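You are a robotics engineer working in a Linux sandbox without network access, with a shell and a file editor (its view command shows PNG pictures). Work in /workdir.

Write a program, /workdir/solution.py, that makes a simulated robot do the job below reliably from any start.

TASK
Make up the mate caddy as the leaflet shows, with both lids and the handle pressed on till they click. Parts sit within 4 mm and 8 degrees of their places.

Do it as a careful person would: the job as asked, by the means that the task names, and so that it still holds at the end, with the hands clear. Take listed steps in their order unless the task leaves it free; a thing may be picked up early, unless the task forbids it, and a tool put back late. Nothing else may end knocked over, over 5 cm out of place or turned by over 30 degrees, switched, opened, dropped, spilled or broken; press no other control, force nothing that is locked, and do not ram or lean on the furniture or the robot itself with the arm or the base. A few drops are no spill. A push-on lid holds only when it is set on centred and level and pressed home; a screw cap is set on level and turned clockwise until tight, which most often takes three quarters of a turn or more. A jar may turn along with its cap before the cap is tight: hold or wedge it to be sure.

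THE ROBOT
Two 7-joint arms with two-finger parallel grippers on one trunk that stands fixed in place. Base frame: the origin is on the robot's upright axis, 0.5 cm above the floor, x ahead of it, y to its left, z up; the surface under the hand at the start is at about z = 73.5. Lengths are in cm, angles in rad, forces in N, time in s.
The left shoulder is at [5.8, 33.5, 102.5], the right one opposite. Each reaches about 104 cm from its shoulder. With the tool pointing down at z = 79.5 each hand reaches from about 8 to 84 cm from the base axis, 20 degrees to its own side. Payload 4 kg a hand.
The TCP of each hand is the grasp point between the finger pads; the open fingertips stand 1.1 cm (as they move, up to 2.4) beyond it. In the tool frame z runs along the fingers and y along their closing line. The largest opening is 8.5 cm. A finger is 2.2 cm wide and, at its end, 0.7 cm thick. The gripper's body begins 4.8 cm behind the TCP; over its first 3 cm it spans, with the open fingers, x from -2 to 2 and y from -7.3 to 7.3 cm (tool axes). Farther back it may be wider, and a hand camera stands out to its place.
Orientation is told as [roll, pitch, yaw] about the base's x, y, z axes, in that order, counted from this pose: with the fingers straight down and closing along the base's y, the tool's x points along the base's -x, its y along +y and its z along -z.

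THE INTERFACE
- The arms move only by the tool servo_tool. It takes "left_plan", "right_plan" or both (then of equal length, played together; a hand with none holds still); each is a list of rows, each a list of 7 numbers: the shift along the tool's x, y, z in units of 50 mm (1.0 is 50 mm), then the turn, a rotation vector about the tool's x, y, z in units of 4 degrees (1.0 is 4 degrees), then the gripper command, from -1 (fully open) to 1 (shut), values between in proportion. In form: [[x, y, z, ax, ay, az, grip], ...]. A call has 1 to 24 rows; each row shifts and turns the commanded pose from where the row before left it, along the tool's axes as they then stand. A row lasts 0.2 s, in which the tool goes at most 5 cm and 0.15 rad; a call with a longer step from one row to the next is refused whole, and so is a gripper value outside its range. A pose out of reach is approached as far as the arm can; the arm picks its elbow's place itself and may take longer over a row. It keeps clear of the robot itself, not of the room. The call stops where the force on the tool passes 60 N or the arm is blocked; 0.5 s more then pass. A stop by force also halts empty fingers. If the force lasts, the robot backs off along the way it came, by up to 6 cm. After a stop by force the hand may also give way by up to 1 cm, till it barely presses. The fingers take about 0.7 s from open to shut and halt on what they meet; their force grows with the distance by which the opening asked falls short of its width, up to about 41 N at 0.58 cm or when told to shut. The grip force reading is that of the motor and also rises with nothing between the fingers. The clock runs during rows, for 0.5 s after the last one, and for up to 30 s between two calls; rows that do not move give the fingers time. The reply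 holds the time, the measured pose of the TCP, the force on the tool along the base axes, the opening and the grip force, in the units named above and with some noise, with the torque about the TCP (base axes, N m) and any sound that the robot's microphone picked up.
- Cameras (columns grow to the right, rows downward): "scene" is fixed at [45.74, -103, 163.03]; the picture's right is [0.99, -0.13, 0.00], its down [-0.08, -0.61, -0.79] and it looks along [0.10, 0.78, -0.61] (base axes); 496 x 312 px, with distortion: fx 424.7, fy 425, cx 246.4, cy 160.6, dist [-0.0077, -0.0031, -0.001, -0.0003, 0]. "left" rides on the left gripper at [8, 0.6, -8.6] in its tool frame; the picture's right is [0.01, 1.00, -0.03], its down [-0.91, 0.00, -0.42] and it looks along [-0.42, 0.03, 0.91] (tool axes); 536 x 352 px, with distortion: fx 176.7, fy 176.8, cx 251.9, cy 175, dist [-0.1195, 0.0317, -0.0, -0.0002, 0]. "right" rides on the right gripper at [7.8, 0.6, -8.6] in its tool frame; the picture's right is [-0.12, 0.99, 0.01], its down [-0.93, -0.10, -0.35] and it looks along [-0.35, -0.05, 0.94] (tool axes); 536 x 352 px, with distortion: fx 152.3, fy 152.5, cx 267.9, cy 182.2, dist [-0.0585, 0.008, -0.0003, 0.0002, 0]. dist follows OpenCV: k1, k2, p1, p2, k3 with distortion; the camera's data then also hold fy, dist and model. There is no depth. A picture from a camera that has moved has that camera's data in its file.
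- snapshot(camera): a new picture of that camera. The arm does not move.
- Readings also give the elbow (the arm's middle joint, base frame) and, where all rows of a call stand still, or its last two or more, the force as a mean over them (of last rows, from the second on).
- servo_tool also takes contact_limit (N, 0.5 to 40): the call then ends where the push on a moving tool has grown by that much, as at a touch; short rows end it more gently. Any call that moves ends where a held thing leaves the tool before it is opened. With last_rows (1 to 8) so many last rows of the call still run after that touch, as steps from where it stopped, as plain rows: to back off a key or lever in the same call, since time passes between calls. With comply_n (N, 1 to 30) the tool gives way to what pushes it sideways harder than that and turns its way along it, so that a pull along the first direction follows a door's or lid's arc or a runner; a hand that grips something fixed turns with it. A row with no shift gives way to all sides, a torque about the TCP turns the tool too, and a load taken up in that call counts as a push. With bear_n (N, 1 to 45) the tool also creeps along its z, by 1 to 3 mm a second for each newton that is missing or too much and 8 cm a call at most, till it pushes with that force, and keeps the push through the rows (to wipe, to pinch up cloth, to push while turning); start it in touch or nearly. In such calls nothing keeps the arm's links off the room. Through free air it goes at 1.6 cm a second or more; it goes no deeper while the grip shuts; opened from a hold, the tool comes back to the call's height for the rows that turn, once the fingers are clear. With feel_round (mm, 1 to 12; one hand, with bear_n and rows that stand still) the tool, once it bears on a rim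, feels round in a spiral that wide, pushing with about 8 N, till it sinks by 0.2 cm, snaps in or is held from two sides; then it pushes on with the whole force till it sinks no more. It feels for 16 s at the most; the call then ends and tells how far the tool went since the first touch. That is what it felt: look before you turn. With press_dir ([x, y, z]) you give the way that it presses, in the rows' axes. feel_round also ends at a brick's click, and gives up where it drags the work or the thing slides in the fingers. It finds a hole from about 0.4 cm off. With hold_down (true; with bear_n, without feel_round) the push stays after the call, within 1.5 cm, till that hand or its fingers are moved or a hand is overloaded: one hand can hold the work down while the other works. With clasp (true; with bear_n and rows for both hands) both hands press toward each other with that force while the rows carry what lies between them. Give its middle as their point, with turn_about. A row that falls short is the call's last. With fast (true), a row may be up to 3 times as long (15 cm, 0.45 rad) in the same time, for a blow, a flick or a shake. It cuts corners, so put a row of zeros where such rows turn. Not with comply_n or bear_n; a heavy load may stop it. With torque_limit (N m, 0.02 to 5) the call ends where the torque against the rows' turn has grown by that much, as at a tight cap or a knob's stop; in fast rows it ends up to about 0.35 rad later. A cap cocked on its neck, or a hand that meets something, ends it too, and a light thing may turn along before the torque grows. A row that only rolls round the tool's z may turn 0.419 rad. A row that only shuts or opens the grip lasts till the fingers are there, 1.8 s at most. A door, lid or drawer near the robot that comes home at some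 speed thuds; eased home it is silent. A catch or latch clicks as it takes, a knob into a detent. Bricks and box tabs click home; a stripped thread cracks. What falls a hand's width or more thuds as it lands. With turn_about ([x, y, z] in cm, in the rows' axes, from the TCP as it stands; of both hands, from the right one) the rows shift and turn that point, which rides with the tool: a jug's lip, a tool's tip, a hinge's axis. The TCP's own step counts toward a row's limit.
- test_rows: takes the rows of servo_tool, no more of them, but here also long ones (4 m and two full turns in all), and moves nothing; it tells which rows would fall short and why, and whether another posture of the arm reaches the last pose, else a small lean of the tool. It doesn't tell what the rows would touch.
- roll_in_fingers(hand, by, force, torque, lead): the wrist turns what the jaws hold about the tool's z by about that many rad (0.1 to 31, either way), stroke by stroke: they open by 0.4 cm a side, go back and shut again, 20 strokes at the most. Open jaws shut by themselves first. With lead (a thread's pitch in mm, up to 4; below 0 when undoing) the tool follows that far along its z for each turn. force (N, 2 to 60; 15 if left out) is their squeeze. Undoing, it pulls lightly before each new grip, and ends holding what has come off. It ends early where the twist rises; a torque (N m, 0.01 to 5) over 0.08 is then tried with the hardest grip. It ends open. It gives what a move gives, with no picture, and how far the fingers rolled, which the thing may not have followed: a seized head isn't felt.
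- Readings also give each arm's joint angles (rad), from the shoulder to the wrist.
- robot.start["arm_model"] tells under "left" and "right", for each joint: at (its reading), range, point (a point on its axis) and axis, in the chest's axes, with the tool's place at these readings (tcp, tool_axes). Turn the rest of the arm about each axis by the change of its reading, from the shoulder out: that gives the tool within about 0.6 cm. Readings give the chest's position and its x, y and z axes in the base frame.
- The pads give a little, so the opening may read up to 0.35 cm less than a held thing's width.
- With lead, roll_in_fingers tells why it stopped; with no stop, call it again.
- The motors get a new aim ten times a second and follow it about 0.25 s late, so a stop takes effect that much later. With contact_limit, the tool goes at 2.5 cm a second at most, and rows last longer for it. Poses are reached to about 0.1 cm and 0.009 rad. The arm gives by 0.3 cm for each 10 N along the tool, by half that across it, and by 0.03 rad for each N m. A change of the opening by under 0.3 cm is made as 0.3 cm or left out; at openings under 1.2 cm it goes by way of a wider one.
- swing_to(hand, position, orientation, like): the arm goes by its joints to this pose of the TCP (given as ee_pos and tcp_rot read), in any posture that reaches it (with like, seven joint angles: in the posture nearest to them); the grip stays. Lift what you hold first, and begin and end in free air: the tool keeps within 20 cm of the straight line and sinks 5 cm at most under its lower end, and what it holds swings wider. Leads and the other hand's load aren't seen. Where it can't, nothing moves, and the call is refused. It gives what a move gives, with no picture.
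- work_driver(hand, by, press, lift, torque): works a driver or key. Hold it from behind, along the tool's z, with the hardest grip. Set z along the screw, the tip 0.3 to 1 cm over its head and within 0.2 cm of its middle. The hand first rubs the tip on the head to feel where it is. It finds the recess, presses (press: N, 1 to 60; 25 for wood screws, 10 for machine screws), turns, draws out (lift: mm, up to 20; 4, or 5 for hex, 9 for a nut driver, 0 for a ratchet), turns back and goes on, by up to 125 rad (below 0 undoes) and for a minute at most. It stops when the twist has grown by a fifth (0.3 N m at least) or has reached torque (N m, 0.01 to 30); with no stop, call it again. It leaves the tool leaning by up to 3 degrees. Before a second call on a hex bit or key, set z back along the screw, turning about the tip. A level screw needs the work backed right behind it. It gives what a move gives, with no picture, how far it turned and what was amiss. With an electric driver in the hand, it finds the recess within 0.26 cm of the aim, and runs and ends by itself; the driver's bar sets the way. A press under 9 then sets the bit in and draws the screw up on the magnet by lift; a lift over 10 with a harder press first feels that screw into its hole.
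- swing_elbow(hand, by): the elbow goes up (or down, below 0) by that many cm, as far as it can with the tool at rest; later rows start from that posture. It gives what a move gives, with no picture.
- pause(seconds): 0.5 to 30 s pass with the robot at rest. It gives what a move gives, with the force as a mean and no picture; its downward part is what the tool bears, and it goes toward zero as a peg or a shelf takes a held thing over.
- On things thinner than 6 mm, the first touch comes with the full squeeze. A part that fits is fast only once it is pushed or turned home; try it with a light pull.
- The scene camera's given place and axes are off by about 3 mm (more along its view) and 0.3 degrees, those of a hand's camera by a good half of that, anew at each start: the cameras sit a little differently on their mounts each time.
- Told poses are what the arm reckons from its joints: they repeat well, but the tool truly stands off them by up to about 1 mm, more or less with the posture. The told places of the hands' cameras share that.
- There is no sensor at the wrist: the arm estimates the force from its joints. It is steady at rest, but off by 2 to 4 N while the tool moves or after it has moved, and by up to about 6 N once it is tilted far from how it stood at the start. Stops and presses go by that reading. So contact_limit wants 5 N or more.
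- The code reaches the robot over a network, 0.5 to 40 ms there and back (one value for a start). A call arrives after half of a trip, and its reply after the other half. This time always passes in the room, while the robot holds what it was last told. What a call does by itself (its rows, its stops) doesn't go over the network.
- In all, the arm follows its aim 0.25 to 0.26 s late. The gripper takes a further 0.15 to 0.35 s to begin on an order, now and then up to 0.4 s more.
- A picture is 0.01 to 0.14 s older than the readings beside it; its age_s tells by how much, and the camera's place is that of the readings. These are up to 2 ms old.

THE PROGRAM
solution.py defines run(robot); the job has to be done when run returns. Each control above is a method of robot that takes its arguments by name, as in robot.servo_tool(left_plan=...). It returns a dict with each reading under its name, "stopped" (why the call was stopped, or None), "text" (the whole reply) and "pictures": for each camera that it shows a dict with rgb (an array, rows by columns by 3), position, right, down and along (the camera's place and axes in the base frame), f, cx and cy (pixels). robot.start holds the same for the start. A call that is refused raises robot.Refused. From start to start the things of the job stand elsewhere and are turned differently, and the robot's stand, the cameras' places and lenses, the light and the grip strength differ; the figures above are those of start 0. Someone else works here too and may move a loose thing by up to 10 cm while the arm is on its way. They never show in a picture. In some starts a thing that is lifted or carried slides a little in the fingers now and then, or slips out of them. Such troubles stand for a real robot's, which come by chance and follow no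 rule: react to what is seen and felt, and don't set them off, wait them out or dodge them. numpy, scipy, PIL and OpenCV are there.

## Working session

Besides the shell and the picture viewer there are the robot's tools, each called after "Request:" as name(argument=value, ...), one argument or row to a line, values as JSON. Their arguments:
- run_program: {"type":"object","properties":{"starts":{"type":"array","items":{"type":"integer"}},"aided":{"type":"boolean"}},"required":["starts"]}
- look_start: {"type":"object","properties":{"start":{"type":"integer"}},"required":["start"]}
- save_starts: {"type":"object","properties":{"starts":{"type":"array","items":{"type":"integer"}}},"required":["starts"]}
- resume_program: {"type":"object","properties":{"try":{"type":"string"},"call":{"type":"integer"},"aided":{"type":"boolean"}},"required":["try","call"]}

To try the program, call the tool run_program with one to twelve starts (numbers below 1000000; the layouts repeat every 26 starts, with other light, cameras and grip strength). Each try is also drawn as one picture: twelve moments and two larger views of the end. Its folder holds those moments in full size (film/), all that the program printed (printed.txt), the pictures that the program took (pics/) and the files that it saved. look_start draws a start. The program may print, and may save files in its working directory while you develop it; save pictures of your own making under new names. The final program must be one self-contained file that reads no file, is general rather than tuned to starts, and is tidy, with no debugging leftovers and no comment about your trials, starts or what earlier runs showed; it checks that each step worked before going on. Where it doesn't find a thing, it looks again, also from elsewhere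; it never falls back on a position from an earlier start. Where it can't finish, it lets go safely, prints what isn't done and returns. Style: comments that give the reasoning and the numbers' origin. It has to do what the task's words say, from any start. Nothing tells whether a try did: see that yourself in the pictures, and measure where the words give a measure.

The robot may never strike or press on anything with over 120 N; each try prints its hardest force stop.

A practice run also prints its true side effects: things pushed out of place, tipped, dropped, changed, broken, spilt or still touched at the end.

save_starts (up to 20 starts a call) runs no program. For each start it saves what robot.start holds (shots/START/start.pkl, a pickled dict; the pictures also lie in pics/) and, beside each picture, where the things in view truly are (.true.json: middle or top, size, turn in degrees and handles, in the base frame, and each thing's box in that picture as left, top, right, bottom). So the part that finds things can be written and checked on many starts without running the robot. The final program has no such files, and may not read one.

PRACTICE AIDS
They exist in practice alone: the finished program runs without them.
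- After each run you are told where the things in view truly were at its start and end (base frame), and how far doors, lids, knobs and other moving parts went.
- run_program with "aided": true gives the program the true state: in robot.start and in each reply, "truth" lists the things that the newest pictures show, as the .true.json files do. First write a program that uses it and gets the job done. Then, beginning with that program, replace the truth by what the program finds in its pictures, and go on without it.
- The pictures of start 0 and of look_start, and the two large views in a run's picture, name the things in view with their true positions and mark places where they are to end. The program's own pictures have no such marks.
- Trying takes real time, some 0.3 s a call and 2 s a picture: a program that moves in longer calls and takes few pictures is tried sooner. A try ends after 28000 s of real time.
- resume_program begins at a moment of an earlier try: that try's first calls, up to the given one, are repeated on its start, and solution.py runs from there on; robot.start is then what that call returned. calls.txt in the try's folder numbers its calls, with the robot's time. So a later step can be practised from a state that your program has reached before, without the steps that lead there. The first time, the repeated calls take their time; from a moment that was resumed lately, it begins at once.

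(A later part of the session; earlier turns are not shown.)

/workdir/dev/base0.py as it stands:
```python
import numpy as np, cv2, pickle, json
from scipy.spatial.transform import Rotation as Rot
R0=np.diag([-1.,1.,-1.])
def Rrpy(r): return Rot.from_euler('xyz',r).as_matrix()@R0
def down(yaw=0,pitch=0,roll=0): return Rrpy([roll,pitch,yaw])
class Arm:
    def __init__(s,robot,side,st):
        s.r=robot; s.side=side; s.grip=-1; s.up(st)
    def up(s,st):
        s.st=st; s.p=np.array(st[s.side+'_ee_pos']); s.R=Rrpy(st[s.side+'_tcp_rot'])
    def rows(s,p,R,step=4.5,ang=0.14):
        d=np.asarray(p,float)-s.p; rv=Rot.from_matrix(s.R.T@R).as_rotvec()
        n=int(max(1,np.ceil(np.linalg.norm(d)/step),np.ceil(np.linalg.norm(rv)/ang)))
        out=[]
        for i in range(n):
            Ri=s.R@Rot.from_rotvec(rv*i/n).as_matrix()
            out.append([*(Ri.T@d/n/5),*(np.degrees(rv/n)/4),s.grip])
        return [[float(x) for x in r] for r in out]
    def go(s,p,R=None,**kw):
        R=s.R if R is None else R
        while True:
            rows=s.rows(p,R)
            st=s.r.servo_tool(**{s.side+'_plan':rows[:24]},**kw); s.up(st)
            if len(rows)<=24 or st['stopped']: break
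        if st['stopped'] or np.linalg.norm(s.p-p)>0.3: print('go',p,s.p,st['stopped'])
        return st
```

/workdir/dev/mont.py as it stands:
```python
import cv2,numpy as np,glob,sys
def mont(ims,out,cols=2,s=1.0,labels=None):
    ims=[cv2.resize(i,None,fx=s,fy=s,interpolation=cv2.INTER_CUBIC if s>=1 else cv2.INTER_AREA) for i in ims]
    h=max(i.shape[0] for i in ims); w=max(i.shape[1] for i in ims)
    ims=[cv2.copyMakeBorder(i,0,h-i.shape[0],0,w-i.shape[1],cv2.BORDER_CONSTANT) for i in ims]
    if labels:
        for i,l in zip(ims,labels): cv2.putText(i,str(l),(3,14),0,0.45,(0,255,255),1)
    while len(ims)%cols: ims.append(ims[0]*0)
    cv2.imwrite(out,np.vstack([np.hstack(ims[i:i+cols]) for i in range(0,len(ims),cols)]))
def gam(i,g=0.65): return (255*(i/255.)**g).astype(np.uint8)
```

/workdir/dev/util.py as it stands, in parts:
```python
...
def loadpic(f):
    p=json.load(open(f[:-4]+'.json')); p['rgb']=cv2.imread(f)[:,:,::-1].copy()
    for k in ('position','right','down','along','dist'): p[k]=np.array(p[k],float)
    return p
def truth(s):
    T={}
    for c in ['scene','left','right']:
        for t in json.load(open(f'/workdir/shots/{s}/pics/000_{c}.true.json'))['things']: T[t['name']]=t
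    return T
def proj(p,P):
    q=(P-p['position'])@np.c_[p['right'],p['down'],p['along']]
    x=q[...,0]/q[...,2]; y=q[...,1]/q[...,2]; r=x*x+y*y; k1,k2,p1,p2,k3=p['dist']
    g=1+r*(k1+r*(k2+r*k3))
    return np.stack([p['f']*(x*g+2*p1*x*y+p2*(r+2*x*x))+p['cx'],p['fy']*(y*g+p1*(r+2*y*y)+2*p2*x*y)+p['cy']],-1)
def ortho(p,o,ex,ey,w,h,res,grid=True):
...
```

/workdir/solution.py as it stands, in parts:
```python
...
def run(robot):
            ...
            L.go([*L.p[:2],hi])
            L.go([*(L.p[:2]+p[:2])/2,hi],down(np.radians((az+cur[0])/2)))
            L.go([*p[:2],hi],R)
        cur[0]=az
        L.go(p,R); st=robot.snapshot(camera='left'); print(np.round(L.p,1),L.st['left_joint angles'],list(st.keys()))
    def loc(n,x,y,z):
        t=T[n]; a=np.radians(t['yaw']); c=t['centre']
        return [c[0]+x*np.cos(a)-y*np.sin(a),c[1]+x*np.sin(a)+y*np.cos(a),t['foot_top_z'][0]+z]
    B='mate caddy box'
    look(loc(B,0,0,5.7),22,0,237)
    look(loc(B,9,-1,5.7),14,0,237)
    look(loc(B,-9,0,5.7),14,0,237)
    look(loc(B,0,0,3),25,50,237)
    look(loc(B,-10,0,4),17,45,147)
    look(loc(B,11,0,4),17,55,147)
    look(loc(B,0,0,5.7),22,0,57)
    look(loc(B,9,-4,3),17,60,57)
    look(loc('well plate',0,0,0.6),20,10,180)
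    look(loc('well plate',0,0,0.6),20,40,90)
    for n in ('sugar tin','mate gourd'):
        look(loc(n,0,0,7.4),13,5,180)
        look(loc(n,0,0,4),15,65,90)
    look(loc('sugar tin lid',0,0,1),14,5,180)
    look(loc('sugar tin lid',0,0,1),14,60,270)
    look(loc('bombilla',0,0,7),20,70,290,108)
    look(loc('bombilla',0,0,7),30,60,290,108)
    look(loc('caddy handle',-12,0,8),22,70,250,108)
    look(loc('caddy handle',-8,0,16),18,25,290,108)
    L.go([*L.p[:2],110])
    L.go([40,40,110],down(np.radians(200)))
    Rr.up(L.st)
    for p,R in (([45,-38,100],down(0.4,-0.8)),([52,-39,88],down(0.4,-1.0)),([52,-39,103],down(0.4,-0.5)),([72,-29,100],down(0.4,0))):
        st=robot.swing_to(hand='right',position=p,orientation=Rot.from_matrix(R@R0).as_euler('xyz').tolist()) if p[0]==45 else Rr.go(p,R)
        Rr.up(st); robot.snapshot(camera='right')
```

View /workdir/v/a.png

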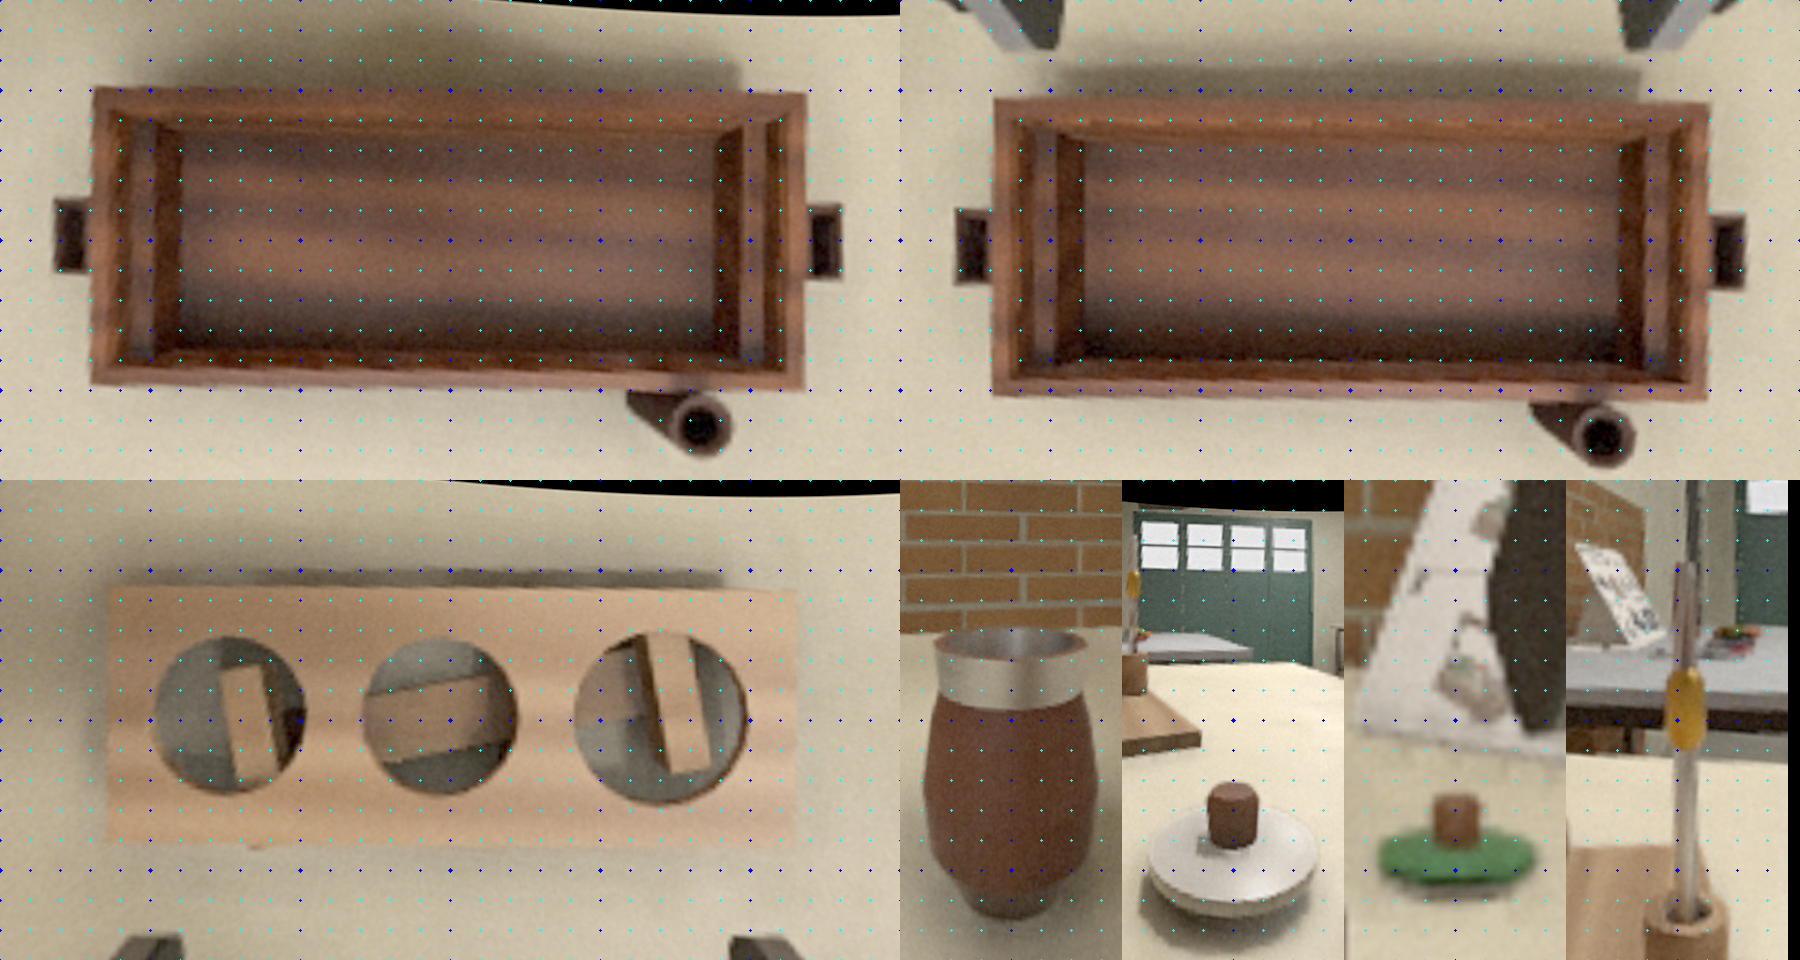

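```bash
cd /workdir/dev; mkdir -p src; cat > src/a_geom.py <<'EOF'
import itertools

import cv2
import numpy as np
from scipy.spatial import cKDTree
from scipy.spatial.transform import Rotation

# ----------------------------------------------------------------------------
# Poses. A pose is a 4x4 matrix; lengths are in cm, angles in rad.
# ----------------------------------------------------------------------------

DEG = np.pi / 180
EX, EY, UP = np.eye(3)


def pose(at=(0, 0, 0), axes=None):
    m = np.eye(4)
    m[:3, 3] = at
    if axes is not None:
        m[:3, :3] = axes
    return m


def turn(vector):
    return Rotation.from_rotvec(vector).as_matrix()


def turn_vector(axes):
    return Rotation.from_matrix(axes).as_rotvec()


def inverse(m):
    return pose(-m[:3, :3].T @ m[:3, 3], m[:3, :3].T)


def apply(m, points):
    """Carry points by one pose, or by each of a stack of poses."""
    points = np.asarray(points, float)
    if m.ndim == 2:
        return points @ m[:3, :3].T + m[:3, 3]
    return points @ m[:, :3, :3].transpose(0, 2, 1) + m[:, None, :3, 3]


def shifted(m, by):
    m = m.copy()
    m[..., :3, 3] += by
    return m


def nudged(m, step):
    """Shift a pose by step[:3] and turn it about its origin by step[3:]."""
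    return pose(m[:3, 3] + step[:3], turn(step[3:]) @ m[:3, :3])


def offset(m, ref):
    """The step that nudges ref into m."""
    return np.r_[m[:3, 3] - ref[:3, 3], turn_vector(m[:3, :3] @ ref[:3, :3].T)]


def length(v):
    return np.linalg.norm(v, axis=-1)


def unit(v):
    v = np.asarray(v, float)
    return v / np.maximum(length(v), 1e-9)[..., None]


def lean(m):
    """Angle between a pose's z and the vertical."""
    return np.arccos(np.clip(m[..., 2, 2], -1, 1))


def spread(a, b, spacing, least=1):
    """Evenly spaced points between a and b, the ends left out."""
    a, b = np.asarray(a, float), np.asarray(b, float)
    n = max(least, int(round(length(b - a) / spacing)))
    return a + (np.arange(n)[:, None] + 0.5) / n * (b - a)


def circle(radius, spacing):
    """Points on a level circle about the origin, and the tangents there."""
    n = max(8, int(round(2 * np.pi * radius / spacing)))
    a = np.arange(n) * 2 * np.pi / n
    return radius * np.c_[np.cos(a), np.sin(a), 0 * a], np.c_[-np.sin(a), np.cos(a), 0 * a]


EOF
cat > geofit.py <<'EOF'
# dev-only: fit part dimensions to close-up pictures
from util import *
exec(open('src/a_geom.py').read())
from scipy.ndimage import map_coordinates
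def seg(a,b,n):
    a=np.array(a,float);b=np.array(b,float); t=np.linspace(.12,.88,n)[:,None]; return a+t*(b-a),np.tile(unit(b-a),(n,1))
def circ(c,r,n=48):
    a=np.arange(n)*2*np.pi/n; return np.array(c)+r*np.c_[np.cos(a),np.sin(a),0*a],np.c_[-np.sin(a),np.cos(a),0*a]
def rect(x0,x1,y0,y1,z,nx,ny): return [seg((x0,y,z),(x1,y,z),nx) for y in (y0,y1)]+[seg((x,y0,z),(x,y1,z),ny) for x in (x0,x1)]
def sil(c,a,b,C,n):
    (r0,z0),(r1,z1)=a,b; d=C-np.array([*c,0]); rho=np.hypot(*d[:2]); ph=np.arctan2(d[1],d[0])
    k=(r0+(r1-r0)/(z1-z0)*(d[2]-z0))/rho; o=[]
    for sg in (1,-1):
        t=ph+sg*np.arccos(np.clip(k,-1,1)); e=np.array([np.cos(t),np.sin(t)])
        P,T=seg((*(c+r0*e),z0),(*(c+r1*e),z1),n)
        o.append((P+(1e3 if abs(k)>=1 else 0)*UP,T))
    return o
def lathe_in(P,c,prof):
    r=np.hypot(P[...,0]-c[0],P[...,1]-c[1]); pr=np.array(prof); return (r<np.interp(P[...,2],pr[:,1],pr[:,0])-.01)&(P[...,2]>pr[0,1]+.01)&(P[...,2]<pr[-1,1]-.01)
def blk(P,x0,x1,y0,y1,z0,z1,e=.01): return (P[...,0]>x0+e)&(P[...,0]<x1-e)&(P[...,1]>y0+e)&(P[...,1]<y1-e)&(P[...,2]>z0+e)&(P[...,2]<z1-e)
G=dict(bx=12.4,by=5.2,bh=5.0,ix=11.6,iy=4.4,fl=.7,lx=10.8,lz=3.7,sy=1.35,sz0=1.5,sz=5.0,six=13.5,siy=1.1,tx=8.4,ty=-6.3,tr=1.05,ti=.72,
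 h0=-7.35,h1=-.3,h2=7.05,hr=2.67,hR=2.94,tin=2.4,tb=2.5,
 g0=1.8,g0z=.4,g1=2.6,g1z=1.9,g2z=3.5,g3=2.6,g3z=5.3,g4=2.35,g4z=6.3,g5=2.55,g6=2.2,
 lp=2.3,lz0=.7,lz1=1.05,lz2=1.4,lk=.8,
 br=.38,b0=9.4,b1=12,bb=.62,lt=.6,hb=.9,hz=16.05,hx=13.35,hy=1.)
def box(g,C):
    E=rect(-g['bx'],g['bx'],-g['by'],g['by'],g['bh'],40,16)+rect(-g['bx'],g['bx'],-g['by'],g['by'],0,40,16)+rect(-g['ix'],g['ix'],-g['iy'],g['iy'],g['bh'],40,16)+rect(-g['lx'],g['lx'],-g['iy'],g['iy'],g['fl'],30,12)
    for a in (1,-1):
        E+=[seg((a*x,-g['iy'],g['lz']),(a*x,g['iy'],g['lz']),14) for x in (g['lx'],g['ix'])]
        E+=[seg((a*g['bx'],b*g['by'],0),(a*g['bx'],b*g['by'],g['bh']),8) for b in (1,-1)]
        for z in (g['sz'],g['sz0']):
            r=rect(a*g['bx'],a*13.8,-g['sy'],g['sy'],z,4,8); E+=[r[0],r[1],r[3]]
        r=rect(a*g['bx'],a*g['six'],-g['siy'],g['siy'],g['sz'],4,8); E+=[r[0],r[1],r[3]]
        E+=[seg((a*13.8,b*g['sy'],g['sz0']),(a*13.8,b*g['sy'],g['sz']),8) for b in (1,-1)]
    c=np.array([g['tx'],g['ty']])
    E+=[circ((*c,6),g['tr'],24),circ((*c,6),g['ti'],20),circ((*c,0),g['tr'],24)]+sil(c,(g['tr'],0),(g['tr'],6),C,12)
    def ins(P):
        Q=P.copy(); Q[...,0]=abs(Q[...,0])
        return (blk(Q,-1,g['bx'],-g['by'],g['by'],0,g['bh'])&~blk(Q,-1,g['ix'],-g['iy'],g['iy'],g['lz'],9,-.01)&~blk(Q,-1,g['lx'],-g['iy'],g['iy'],g['fl'],9,-.01))|blk(Q,12,13.8,-g['sy'],g['sy'],g['sz0'],g['sz'])|lathe_in(P,c,[(g['tr'],0),(g['tr'],6)])
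    return E,ins
def plate(g,C):
    H=[(g['h0'],g['hr']),(g['h1'],g['hr']),(g['h2'],g['hR'])]
    E=rect(-11.53,11.53,-4.33,4.33,.6,40,16)+rect(-11.53,11.53,-4.33,4.33,0,40,16)+[circ((x,0,z),r) for x,r in H for z in (0,.6)]
    def ins(P):
        m=blk(P,-11.53,11.53,-4.33,4.33,0,.6)
        for x,r in H: m&=np.hypot(P[...,0]-x,P[...,1])>r+.01
        return m
    return E,ins
O=np.zeros(2)
def lat(pr,C,rings,n=8):
    E=[circ((0,0,z),r) for r,z in rings]
    for a,b in zip(pr,pr[1:]):
        if b[1]-a[1]>.3: E+=sil(O,a,b,C,max(2,int(n*np.round(b[1]-a[1]+.0)/2) if 0 else n))
    return E,lambda P:lathe_in(P,O,pr)
def tin(g,C): return lat([(g['tb'],0),(2.6,.2),(2.6,7.8)],C,[(g['tb'],0),(2.6,7.8),(g['tin'],7.8)],20)
def gourd(g,C):
    pr=[(g['g0'],0),(g['g1'],g['g1z']),(2.87,g['g2z']),(g['g3'],g['g3z']),(g['g4'],g['g4z']),(g['g5'],7.8)]
    return lat(pr,C,[pr[0],pr[4],pr[5],(g['g6'],7.8)])
def lid(g,C):
    pr=[(g['lp'],0),(g['lp'],g['lz0']-.001),(2.7,g['lz0']),(2.7,g['lz1']),(g['lk'],g['lz2']),(g['lk'],2.8)]
    return [circ((0,0,z),r) for r,z in (pr[0],pr[2],pr[3],pr[4],pr[5])]+sil(O,pr[4],pr[5],C,5),lambda P:lathe_in(P,O,pr)
def bomb(g,C):
    pr=[(g['br'],4.5),(g['br'],g['b0']),(g['bb'],g['b0']+.25),(g['bb'],g['b1']-.25),(g['br'],g['b1']),(g['br'],15.5)]
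    return lat(pr,C,[pr[1],pr[4],pr[5]],12)
def handle(g,C):
    E=[]; X=g['hx'];Y=g['hy']
    for a in (1,-1):
        E+=rect(a*(X-g['lt']),a*X,-Y,Y,17,2,5)+[seg((a*x,y,3),(a*x,y,17),20) for x in (X,X-g['lt']) for y in (Y,-Y)]
    M=np.array([[0,0,1.],[0,1,0],[-1,0,0]]); o=np.array([0,0,g['hz']])
    E+=[(P@M.T+o,T@M.T) for P,T in sil(O,(g['hb'],-12.7),(g['hb'],12.7),(C-o)@M,40)]
    def ins(P):
        Q=P.copy(); Q[...,0]=abs(Q[...,0]); return blk(Q,X-g['lt'],X,-Y,Y,0,17)|lathe_in((P-o)@M,O,[(g['hb'],-13),(g['hb'],13)])
    return E,ins
T=truth(8); s=.946; R='../runs/006_start8/pics/'
def tp(n):
    t=T[n]; m=pose([*t['centre'][:2],t['foot_top_z'][0]],turn(UP*t['yaw']*DEG))
    if n=='mate caddy box': m=m@pose([0,1.05*s,0])
    return m
objs=[(box,tp('mate caddy box'),'010 013 019 025 031 036 042 048 080'),(plate,tp('well plate'),'055 061 074'),(tin,tp('sugar tin'),'067 074 036 087'),(gourd,tp('mate gourd'),'080 087 010 042 036'),(lid,tp('sugar tin lid'),'093 099 013'),(lid,tp('yerba tin lid'),'048 055'),(bomb,tp('bombilla'),'105 107 r126 r124 r128'),(handle,nudged(tp('caddy handle'),np.r_[0,0,0,-.1*tp('caddy handle')[:3,0]]),'107 119 r124 r128 r130')]
pics={k:loadpic(R+(k[1:]+'_right.png' if k[0]=='r' else k+'_left.png')) for o in objs for k in o[2].split()}
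names=list(G); ng=len(names); pk=list(pics)
x=np.r_[[G[k] for k in names],np.zeros(6*len(objs)+12+6*len(pk)+2)]; x0=x.copy()
sig=np.r_[np.full(ng,.3),np.tile([.3,.3,.04,1e-4,1e-4,.03],len(objs)),np.tile([.2]*3+[.003]*3,2),np.tile([.03]*3+[.0005]*3,len(pk)),.0015,.5]
sig[ng+42+3:ng+42+5]=.05; sig[ng+44]=.1
def model(x,i,k):
    g=dict(zip(names,x)); p=dict(pics[k]); o=ng+6*len(objs)
    c=pose(p['position'],np.c_[p['right'],p['down'],p['along']])@nudged(np.eye(4),x[o+6*(k[0]=='r'):][:6]); c=nudged(c,x[o+12+6*pk.index(k):][:6])
    p['position']=c[:3,3]; p['right'],p['down'],p['along']=c[:3,:3].T
    m=nudged(objs[i][1],x[ng+6*i:][:6]); S=s+x[-2]; C=apply(inverse(m),c[:3,3])/S
    E,ins=objs[i][0](g,C); P=np.vstack([e[0] for e in E]); Tn=np.vstack([e[1] for e in E])
    W=apply(m,P*S)
    return proj(p,W),p,W,P,Tn,C,ins,m,S
for it,rad in enumerate([5,4,3,3,2,2,1.5,1.5]):
    H=np.diag(1/sig**2); b=(x0-x)/sig**2; rs=[]; vis={k:cv2.resize(gam(pics[k]['rgb'][:,:,::-1]),None,fx=3,fy=3,interpolation=cv2.INTER_CUBIC) for k in pk}; crops=[]
    for i,o in enumerate(objs):
        for k in o[2].split():
            uv,p,W,P,Tn,C,ins,m,S=model(x,i,k)
            t=unit(proj(p,apply(m,(P+.01*Tn)*S))-uv); n=np.c_[-t[:,1],t[:,0]]
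            ok=~ins(P[:,None]+unit(C-P)[:,None]*np.arange(.05,14,.05)[:,None]).any(1)&(uv>6).all(1)&(uv<[530,346]).all(1)&(unit(W-p['position'])@p['along']>.5)
            im=cv2.GaussianBlur(p['rgb'].astype(np.float32),(0,0),.6); d=np.arange(-rad-1,rad+1.01,.25)
            q=(uv[:,None]+d[:,None]*n[:,None]); pr=sum(cv2.remap(im,*(q+a*t[:,None]).clip(-9,999).astype(np.float32).transpose(2,0,1),cv2.INTER_CUBIC) for a in (-1,0,1))/3
            gv=pr[:,6:]-pr[:,:-6]; gm=length(gv); dd=d[3:-3]
            pkm=(gm[:,1:-1]>=gm[:,2:])&(gm[:,1:-1]>gm[:,:-2]); sc=np.where(pkm,np.sqrt(gm[:,1:-1])*np.exp(-.5*(dd[1:-1]/rad*1.3)**2),0); j=sc.argmax(1)+1; a=np.arange(len(j))
            ok&=(sc.max(1)>0)&(gm[a,j]>9)
            e=dd[j]+.125*(gm[a,j-1]-gm[a,j+1])/np.minimum(gm[a,j-1]-2*gm[a,j]+gm[a,j+1],-1e-6)
            con=gv[a,j].sum(1)/(pr[a,j+6].sum(1)+pr[a,j].sum(1)+1)
            e=e+x[-1]*con
            J=np.zeros((len(e),len(x))); oo=ng+6*len(objs)
            for c in [*range(ng),*range(ng+6*i,ng+6*i+6),*range(oo,oo+12),*range(oo+12+6*pk.index(k),oo+18+6*pk.index(k)),len(x)-2]:
                y=x.copy(); y[c]+=1e-4; J[:,c]=((model(y,i,k)[0]-uv)*n).sum(1)/1e-4
            J[:,-1]=-con
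            w=ok/(1+(e/(rad/4))**2)/.5**2; J[~ok]=0; e[~ok]=0
            H+=J.T@(J*w[:,None]); b+=J.T@(w*e); rs+=list(e[ok])
            v=vis[k]
            for u,ee in zip(uv[ok],e[ok]): cv2.circle(v,tuple(np.round(u*3+1).astype(int).tolist()),1,(0,255,0) if abs(ee)<.5 else (0,0,255),-1)
            if ok.any():
                lo=(uv[ok].min(0)*3-25).clip(0).astype(int); hi=(uv[ok].max(0)*3+25).astype(int); crops.append((i,k,v[lo[1]:hi[1],lo[0]:hi[0]][::-1,::-1]))
    x=x+np.linalg.solve(H,b); print(it,len(rs),np.median(np.abs(rs)))
sd=np.sqrt(np.diag(np.linalg.inv(H)))
print(' '.join(f'{n}={v:.3f}({e:.2f})' for n,v,e in zip(names,x,sd))); print(x[ng:ng+6*len(objs)+12].reshape(-1,6).round(4),x[-2:]); print(x[ng+6*len(objs)+12:-2].reshape(-1,6).std(0))
sel=[c for i,k,c in crops if (i,k) in [(0,'013'),(0,'048'),(0,'031'),(1,'055'),(2,'074'),(3,'087'),(4,'099'),(6,'105'),(7,'r130')]]
mont([cv2.resize(c,None,fx=min(600/c.shape[1],400/c.shape[0]),fy=min(600/c.shape[1],400/c.shape[0]),interpolation=cv2.INTER_AREA) for c in sel],'../v/a.png',3)
EOF
time python3 geofit.py
```

```text
0 7525 1.2793723363429308
1 7477 0.7131657167336181
2 7459 0.5008598999377984
3 7498 0.441125328151171
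4 7290 0.3738962946511868
5 7281 0.35039893816422046
6 7048 0.31693580291632795
7 7061 0.307090765368691
bx=12.479(0.01) by=5.210(0.00) bh=5.034(0.01) ix=11.817(0.01) iy=4.571(0.00) fl=0.558(0.01) lx=10.965(0.01) lz=3.381(0.01) sy=1.351(0.00) sz0=0.701(0.03) sz=4.980(0.01) six=13.779(0.01) siy=1.344(0.01) tx=8.558(0.01) ty=-6.263(0.01) tr=1.046(0.00) ti=0.724(0.01) h0=-7.516(0.01) h1=-0.394(0.01) h2=7.017(0.01) hr=2.669(0.00) hR=2.950(0.00) tin=2.402(0.01) tb=2.392(0.02) g0=1.702(0.01) g0z=0.400(0.30) g1=2.634(0.02) g1z=1.624(0.05) g2z=3.392(0.07) g3=2.584(0.03) g3z=5.404(0.16) g4=2.344(0.01) g4z=6.411(0.01) g5=2.495(0.01) g6=2.142(0.01) lp=2.034(0.01) lz0=1.078(0.01) lz1=1.078(0.01) lz2=1.216(0.01) lk=0.726(0.00) br=0.378(0.00) b0=9.424(0.02) b1=12.034(0.01) bb=0.629(0.01) lt=0.528(0.01) hb=0.892(0.00) hz=15.921(0.01) hx=13.394(0.02) hy=0.987(0.00)
[[-5.230e-02 -3.430e-02 -1.340e-02  0.000e+00  0.000e+00 -7.200e-03]
 [-8.260e-02 -1.980e-02 -1.090e-02  0.000e+00 -0.000e+00 -8.000e-03]
 [-2.080e-02 -2.840e-02  4.390e-02  0.000e+00 -0.000e+00 -0.000e+00]
 [-4.380e-02 -9.800e-03  4.020e-02 -0.000e+00  0.000e+00 -0.000e+00]
 [ 8.400e-03  2.730e-02  3.030e-02  0.000e+00 -0.000e+00  0.000e+00]
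 [-6.570e-02 -1.005e-01 -1.230e-01 -0.000e+00  0.000e+00 -0.000e+00]
 [-1.177e-01 -9.720e-02 -8.000e-04 -0.000e+00  0.000e+00  0.000e+00]
 [-1.857e-01 -1.330e-01  1.705e-01 -5.100e-03  1.640e-02 -6.300e-03]
 [-1.300e-03  9.260e-02  1.218e-01 -2.300e-03  1.100e-03 -2.000e-04]
 [-1.110e-01 -3.830e-02 -3.982e-01 -4.300e-03 -1.700e-03  3.200e-03]] [-0.00403085  0.44327482]
[0.03268682 0.0256769  0.03728876 0.00023991 0.00030226 0.00031511]
real	0m16.816s
user	0m31.016s
sys	0m0.477s
```

View /workdir/v/a.png

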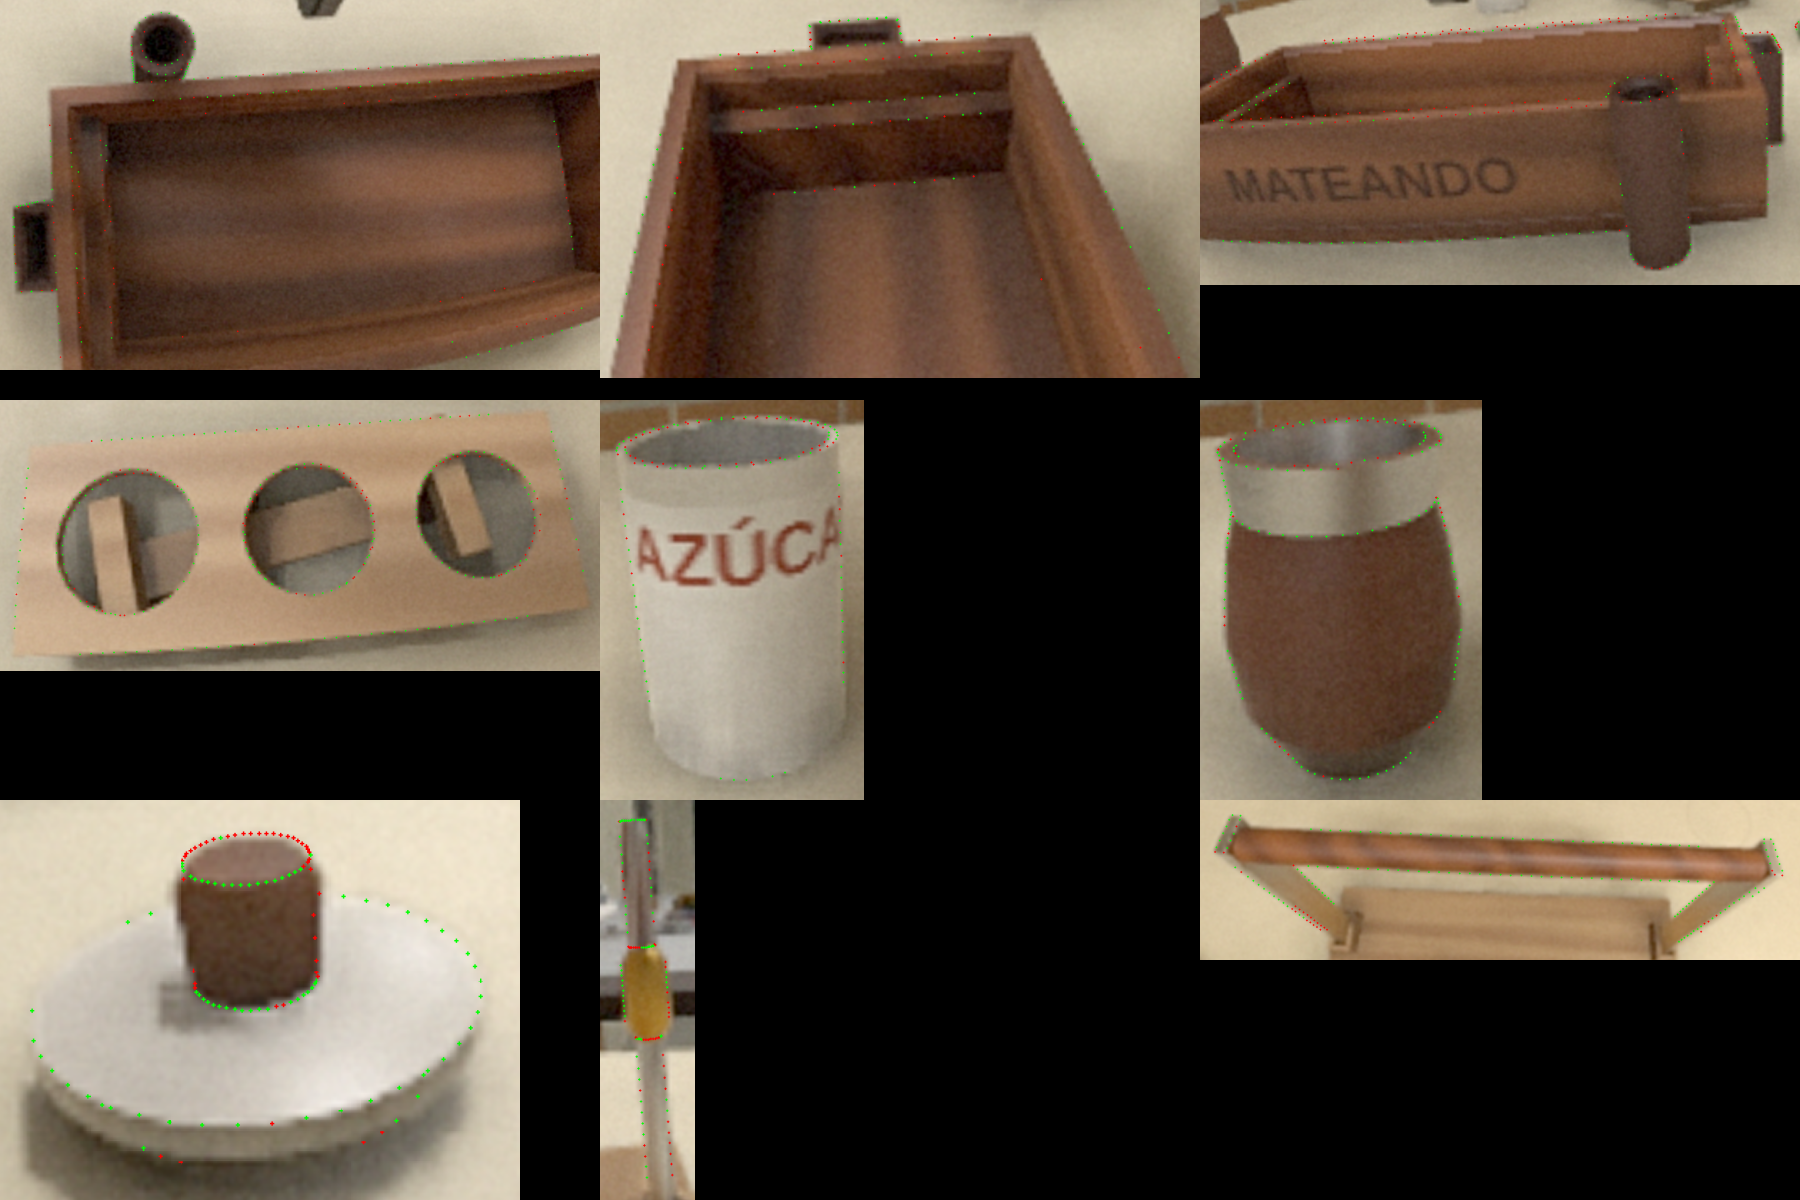

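Request:
save_starts(
  starts=[26,27,28,29,30,31,32,33,34,35,36,37,38,52,78,104],
)

```text
shots/26: start.pkl, pics/000_scene.true.json, pics/000_right.true.json, pics/000_left.true.json
shots/27: start.pkl, pics/000_scene.true.json, pics/000_right.true.json, pics/000_left.true.json
shots/28: start.pkl, pics/000_scene.true.json, pics/000_right.true.json, pics/000_left.true.json
shots/29: start.pkl, pics/000_scene.true.json, pics/000_right.true.json, pics/000_left.true.json
shots/30: start.pkl, pics/000_scene.true.json, pics/000_right.true.json, pics/000_left.true.json
shots/31: start.pkl, pics/000_scene.true.json, pics/000_right.true.json, pics/000_left.true.json
shots/32: start.pkl, pics/000_scene.true.json, pics/000_right.true.json, pics/000_left.true.json
shots/33: start.pkl, pics/000_scene.true.json, pics/000_right.true.json, pics/000_left.true.json
shots/34: start.pkl, pics/000_scene.true.json, pics/000_right.true.json, pics/000_left.true.json
shots/35: start.pkl, pics/000_scene.true.json, pics/000_right.true.json, pics/000_left.true.json
shots/36: start.pkl, pics/000_scene.true.json, pics/000_right.true.json, pics/000_left.true.json
shots/37: start.pkl, pics/000_scene.true.json, pics/000_right.true.json, pics/000_left.true.json
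shots/38: start.pkl, pics/000_scene.true.json, pics/000_right.true.json, pics/000_left.true.json
shots/52: start.pkl, pics/000_scene.true.json, pics/000_right.true.json, pics/000_left.true.json
shots/78: start.pkl, pics/000_scene.true.json, pics/000_right.true.json, pics/000_left.true.json
shots/104: start.pkl, pics/000_scene.true.json, pics/000_right.true.json, pics/000_left.true.json
```

```bash
cd /workdir/dev; python3 -c "
from util import *
ab={'mate caddy box':'box','well plate':'pl','yerba tin':'Y','sugar tin':'S','mate gourd':'G','bombilla':'bo','yerba tin lid':'Yl','sugar tin lid':'Sl','caddy handle':'H','parts board':'brd','ribbed rest':'rest'}
for s in (0,26,52,78,104,1,27,7,33):
    T=truth(s)
    o=f'{s} L{T[\"mate caddy box\"][\"size\"][0]} z{T[\"mate caddy box\"][\"foot_top_z\"][0]}'
    for n,t in T.items():
        c=t.get('centre') or t.get('top')
        o+=f' {ab.get(n,n)}({c[0]:.0f},{c[1]:.0f}'+(f',{t[\"yaw\"]:.0f}' if ab.get(n) in ('box','pl','H','brd','rest',None) else '')+(f',T{t[\"tilt\"]}' if t['tilt'] else '')+')'
    print(o)
import os
ims=[];lb=[]
for s in sorted(map(int,os.listdir('../shots'))):
    p=loadpic(f'../shots/{s}/pics/000_scene.png'); T=truth(s)
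    # find leaflet: near x=100,z=85 along y
    best=None
    for y in np.arange(-30,35,3.):
      for x in (92,98,104):
        im=ortho(p,np.array([x,y,86.]),np.array([0,-1.,0]),np.array([.53,0,.85]),18,12,3,False).astype(float)
        v=np.minimum(im.min(2),170).mean()+3*np.abs(cv2.Laplacian(im[...,0],-1)).mean()
        if best is None or v>best[0]: best=(v,x,y)
    ims.append(ortho(p,np.array([best[1],best[2],85.]),np.array([0,-1.,0]),np.array([.53,0,.85]),27,18,5,False)); lb.append(s)
mont(ims,'../v/a.png',7,1,lb)
"
```

```text
0 L26.3 z73.5 box(68,5,-104) pl(67,41,87) Y(51,10) S(78,1) G(48,17) bo(73,-24) Yl(54,-12) Sl(52,-27) H(76,-25,56)
26 L26.3 z73.5 box(68,5,-104) pl(67,41,87) Y(51,10) S(78,1) G(48,17) bo(73,-24) Yl(54,-12) Sl(52,-27) H(76,-25,56)
52 L26.3 z73.5 box(68,5,-104) pl(67,41,87) Y(51,10) S(78,1) G(48,17) bo(73,-24) Yl(54,-12) Sl(52,-27) H(76,-25,56) rest(68,41,-77)
78 L26.3 z73.5 box(68,5,-104) pl(67,41,87) Y(51,10) S(78,1) G(48,17) bo(73,-24) Yl(54,-12) Sl(52,-27) H(76,-25,56) brd(75,-26,-120)
104 L26.3 z73.5 box(68,5,-104) pl(67,41,87) Y(51,10) S(78,1) G(48,17) bo(73,-24) Yl(54,-12) Sl(52,-27) H(76,-25,56) rest(68,41,-77)
1 L28.8 z74.4 box(66,-0,-126) pl(76,32,-107) Y(42,5) S(56,20) G(46,22) bo(63,-36) Yl(40,-13) Sl(49,-39) H(71,-39,90)
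27 L28.8 z74.4 box(66,-0,-126) pl(76,32,-107) Y(42,5) S(56,20) G(46,22) bo(63,-36) Yl(40,-13) Sl(49,-39) H(71,-39,90)
7 L29.5 z74.4 box(48,-24,155) pl(79,1,-115,T6) Y(87,-6) S(58,-5) G(61,4) bo(56,-63) Yl(43,-39) Sl(71,-41) H(63,-64,102) brd(60,-63,-86) rest(78,1,-106)
33 L29.5 z74.4 box(48,-24,155) pl(79,1,-115,T6) Y(87,-6) S(58,-5) G(61,4) bo(56,-63) Yl(43,-39) Sl(71,-41) H(63,-64,102) rest(78,1,-106) brd(60,-63,-86)
```

View /workdir/v/a.png

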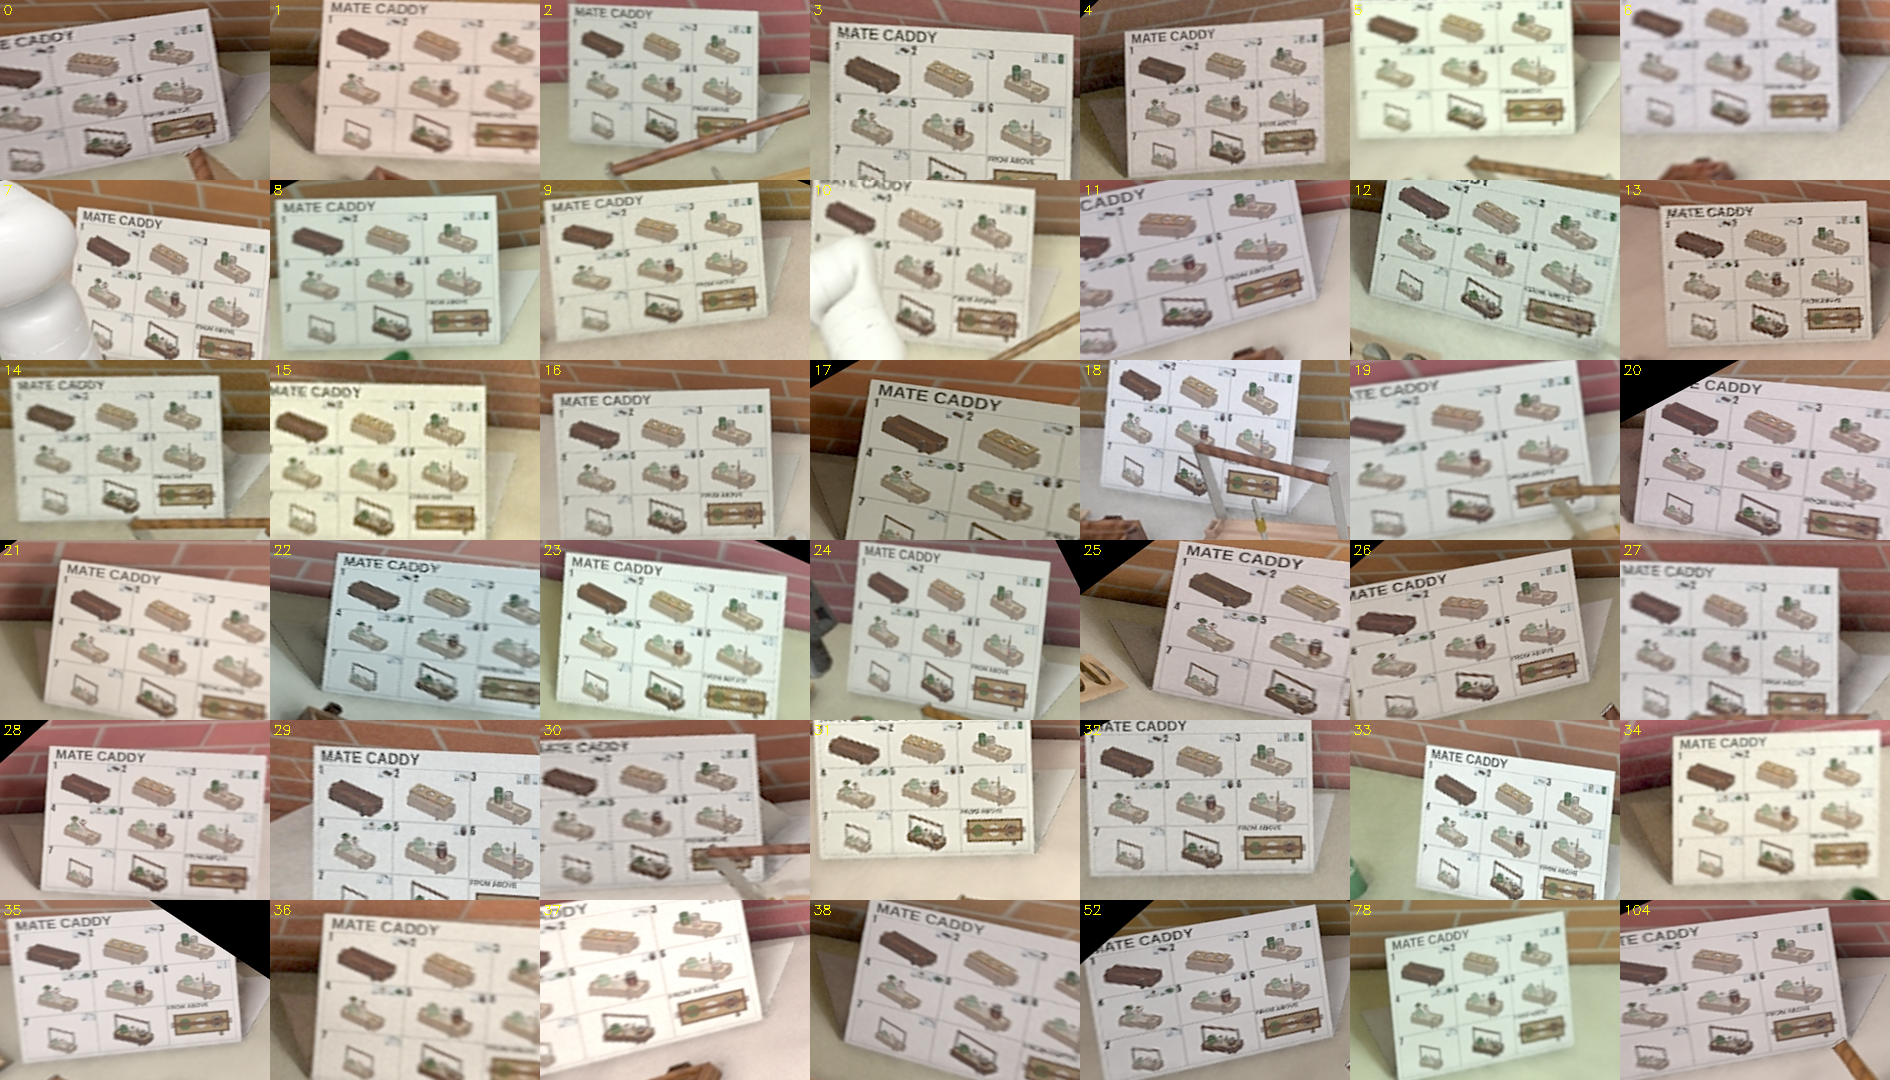

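```bash
cd /workdir; cat dev/base0.py > solution.py; cat >> solution.py <<'EOF'
import time
def run(robot):
    np.set_printoptions(precision=3,suppress=True,linewidth=200)
    L=Arm(robot,'left',robot.start); Rr=Arm(robot,'right',robot.start)
    Rr.go([35,-35,110])
    t=time.time()
    st=robot.swing_to(hand='left',position=[50,30,105],orientation=[0,0,np.pi],like=[0.,0.4,0,1.3,0,1.4,0]); L.up(st)
    print('swing',time.time()-t,st['clock'])
    def err(tag,p,R): print(tag,L.st['clock'],L.p-p,Rot.from_matrix(L.R@R.T).as_rotvec(),L.st['left_ft_force'],L.st['left_joint angles'])
    z=[[0,0,0,0,0,0,-1]]
    for p,R in (([65,20,95],down(2.5)),([60,0,98],down(3.9,0.3))):
        p=np.array(p,float)
        t=time.time(); L.go(p,R); err('long',p,R); print(time.time()-t)
        for i in range(2):
            L.up(robot.pause(seconds=0.5)); err('pause',p,R)
        for i in range(2):
            L.up(robot.servo_tool(left_plan=z)); err('zero',p,R)
        for i in range(2):
            L.go(p,R); err('corr',p,R)
        for d in (0.02,0.05,-0.05,0.2):
            p=p+[d,0,0]; L.go(p,R); err('d%.2f'%d,p,R)
        for d in (0.004,-0.01):
            R=Rot.from_rotvec([0,0,d]).as_matrix()@R; L.go(p,R); err('r%.3f'%d,p,R)
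    L.go([55,50,90],down(3.14))
    for g in (-1,-.6,-.2,.2,.6,.8,1):
        L.up(robot.servo_tool(left_plan=[[0]*6+[g]])); print(g,L.st['clock'],L.st['left_grip_width'],L.st['left_grasp_force'],L.p); robot.snapshot(camera='left')
    robot.snapshot(camera='scene')
    L.grip=0
    s=.952; a=np.radians(87); w=np.array([67.2+3.2*s*np.cos(a),41+3.2*s*np.sin(a)]); R=down(a+np.pi/2)
    L.go([*w,83],R); L.go([*w,83],R); robot.snapshot(camera='left')
    print(L.go([*w,75.2+2.35-.3],R,contact_limit=6)['text'])
    L.grip=1; L.up(robot.servo_tool(left_plan=[[0]*6+[1]])); err('grip',L.p,R); print(L.st['left_grip_width'],L.st['left_grasp_force'])
    def tr():
        for t in robot.snapshot(camera='left')['truth']:
            if t['name'] in('well plate','mate caddy box'): print(t)
    tr()
    L.go([*w,86],R); tr()
    a=np.radians(-104); c=np.array([68.5,4.9])+1.05*s*np.array([-np.sin(a),np.cos(a)]); w=c+3.2*s*np.array([np.cos(a),np.sin(a)])
    L.go([66,25,86],down(np.radians(85))); err('mid',L.p,L.R); R=down(a+np.pi/2)
    L.go([*w,86],R); L.go([*w,82],R); L.go([*w,82],R);err('over',[*w,82],R); tr()
    print(L.go([*w,78],R,contact_limit=8)['text']); tr()
    L.grip=0.1; L.up(robot.servo_tool(left_plan=[[0]*6+[.1]])); L.go([*w,88],R); tr()
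EOF
```

```text
(no output)
```

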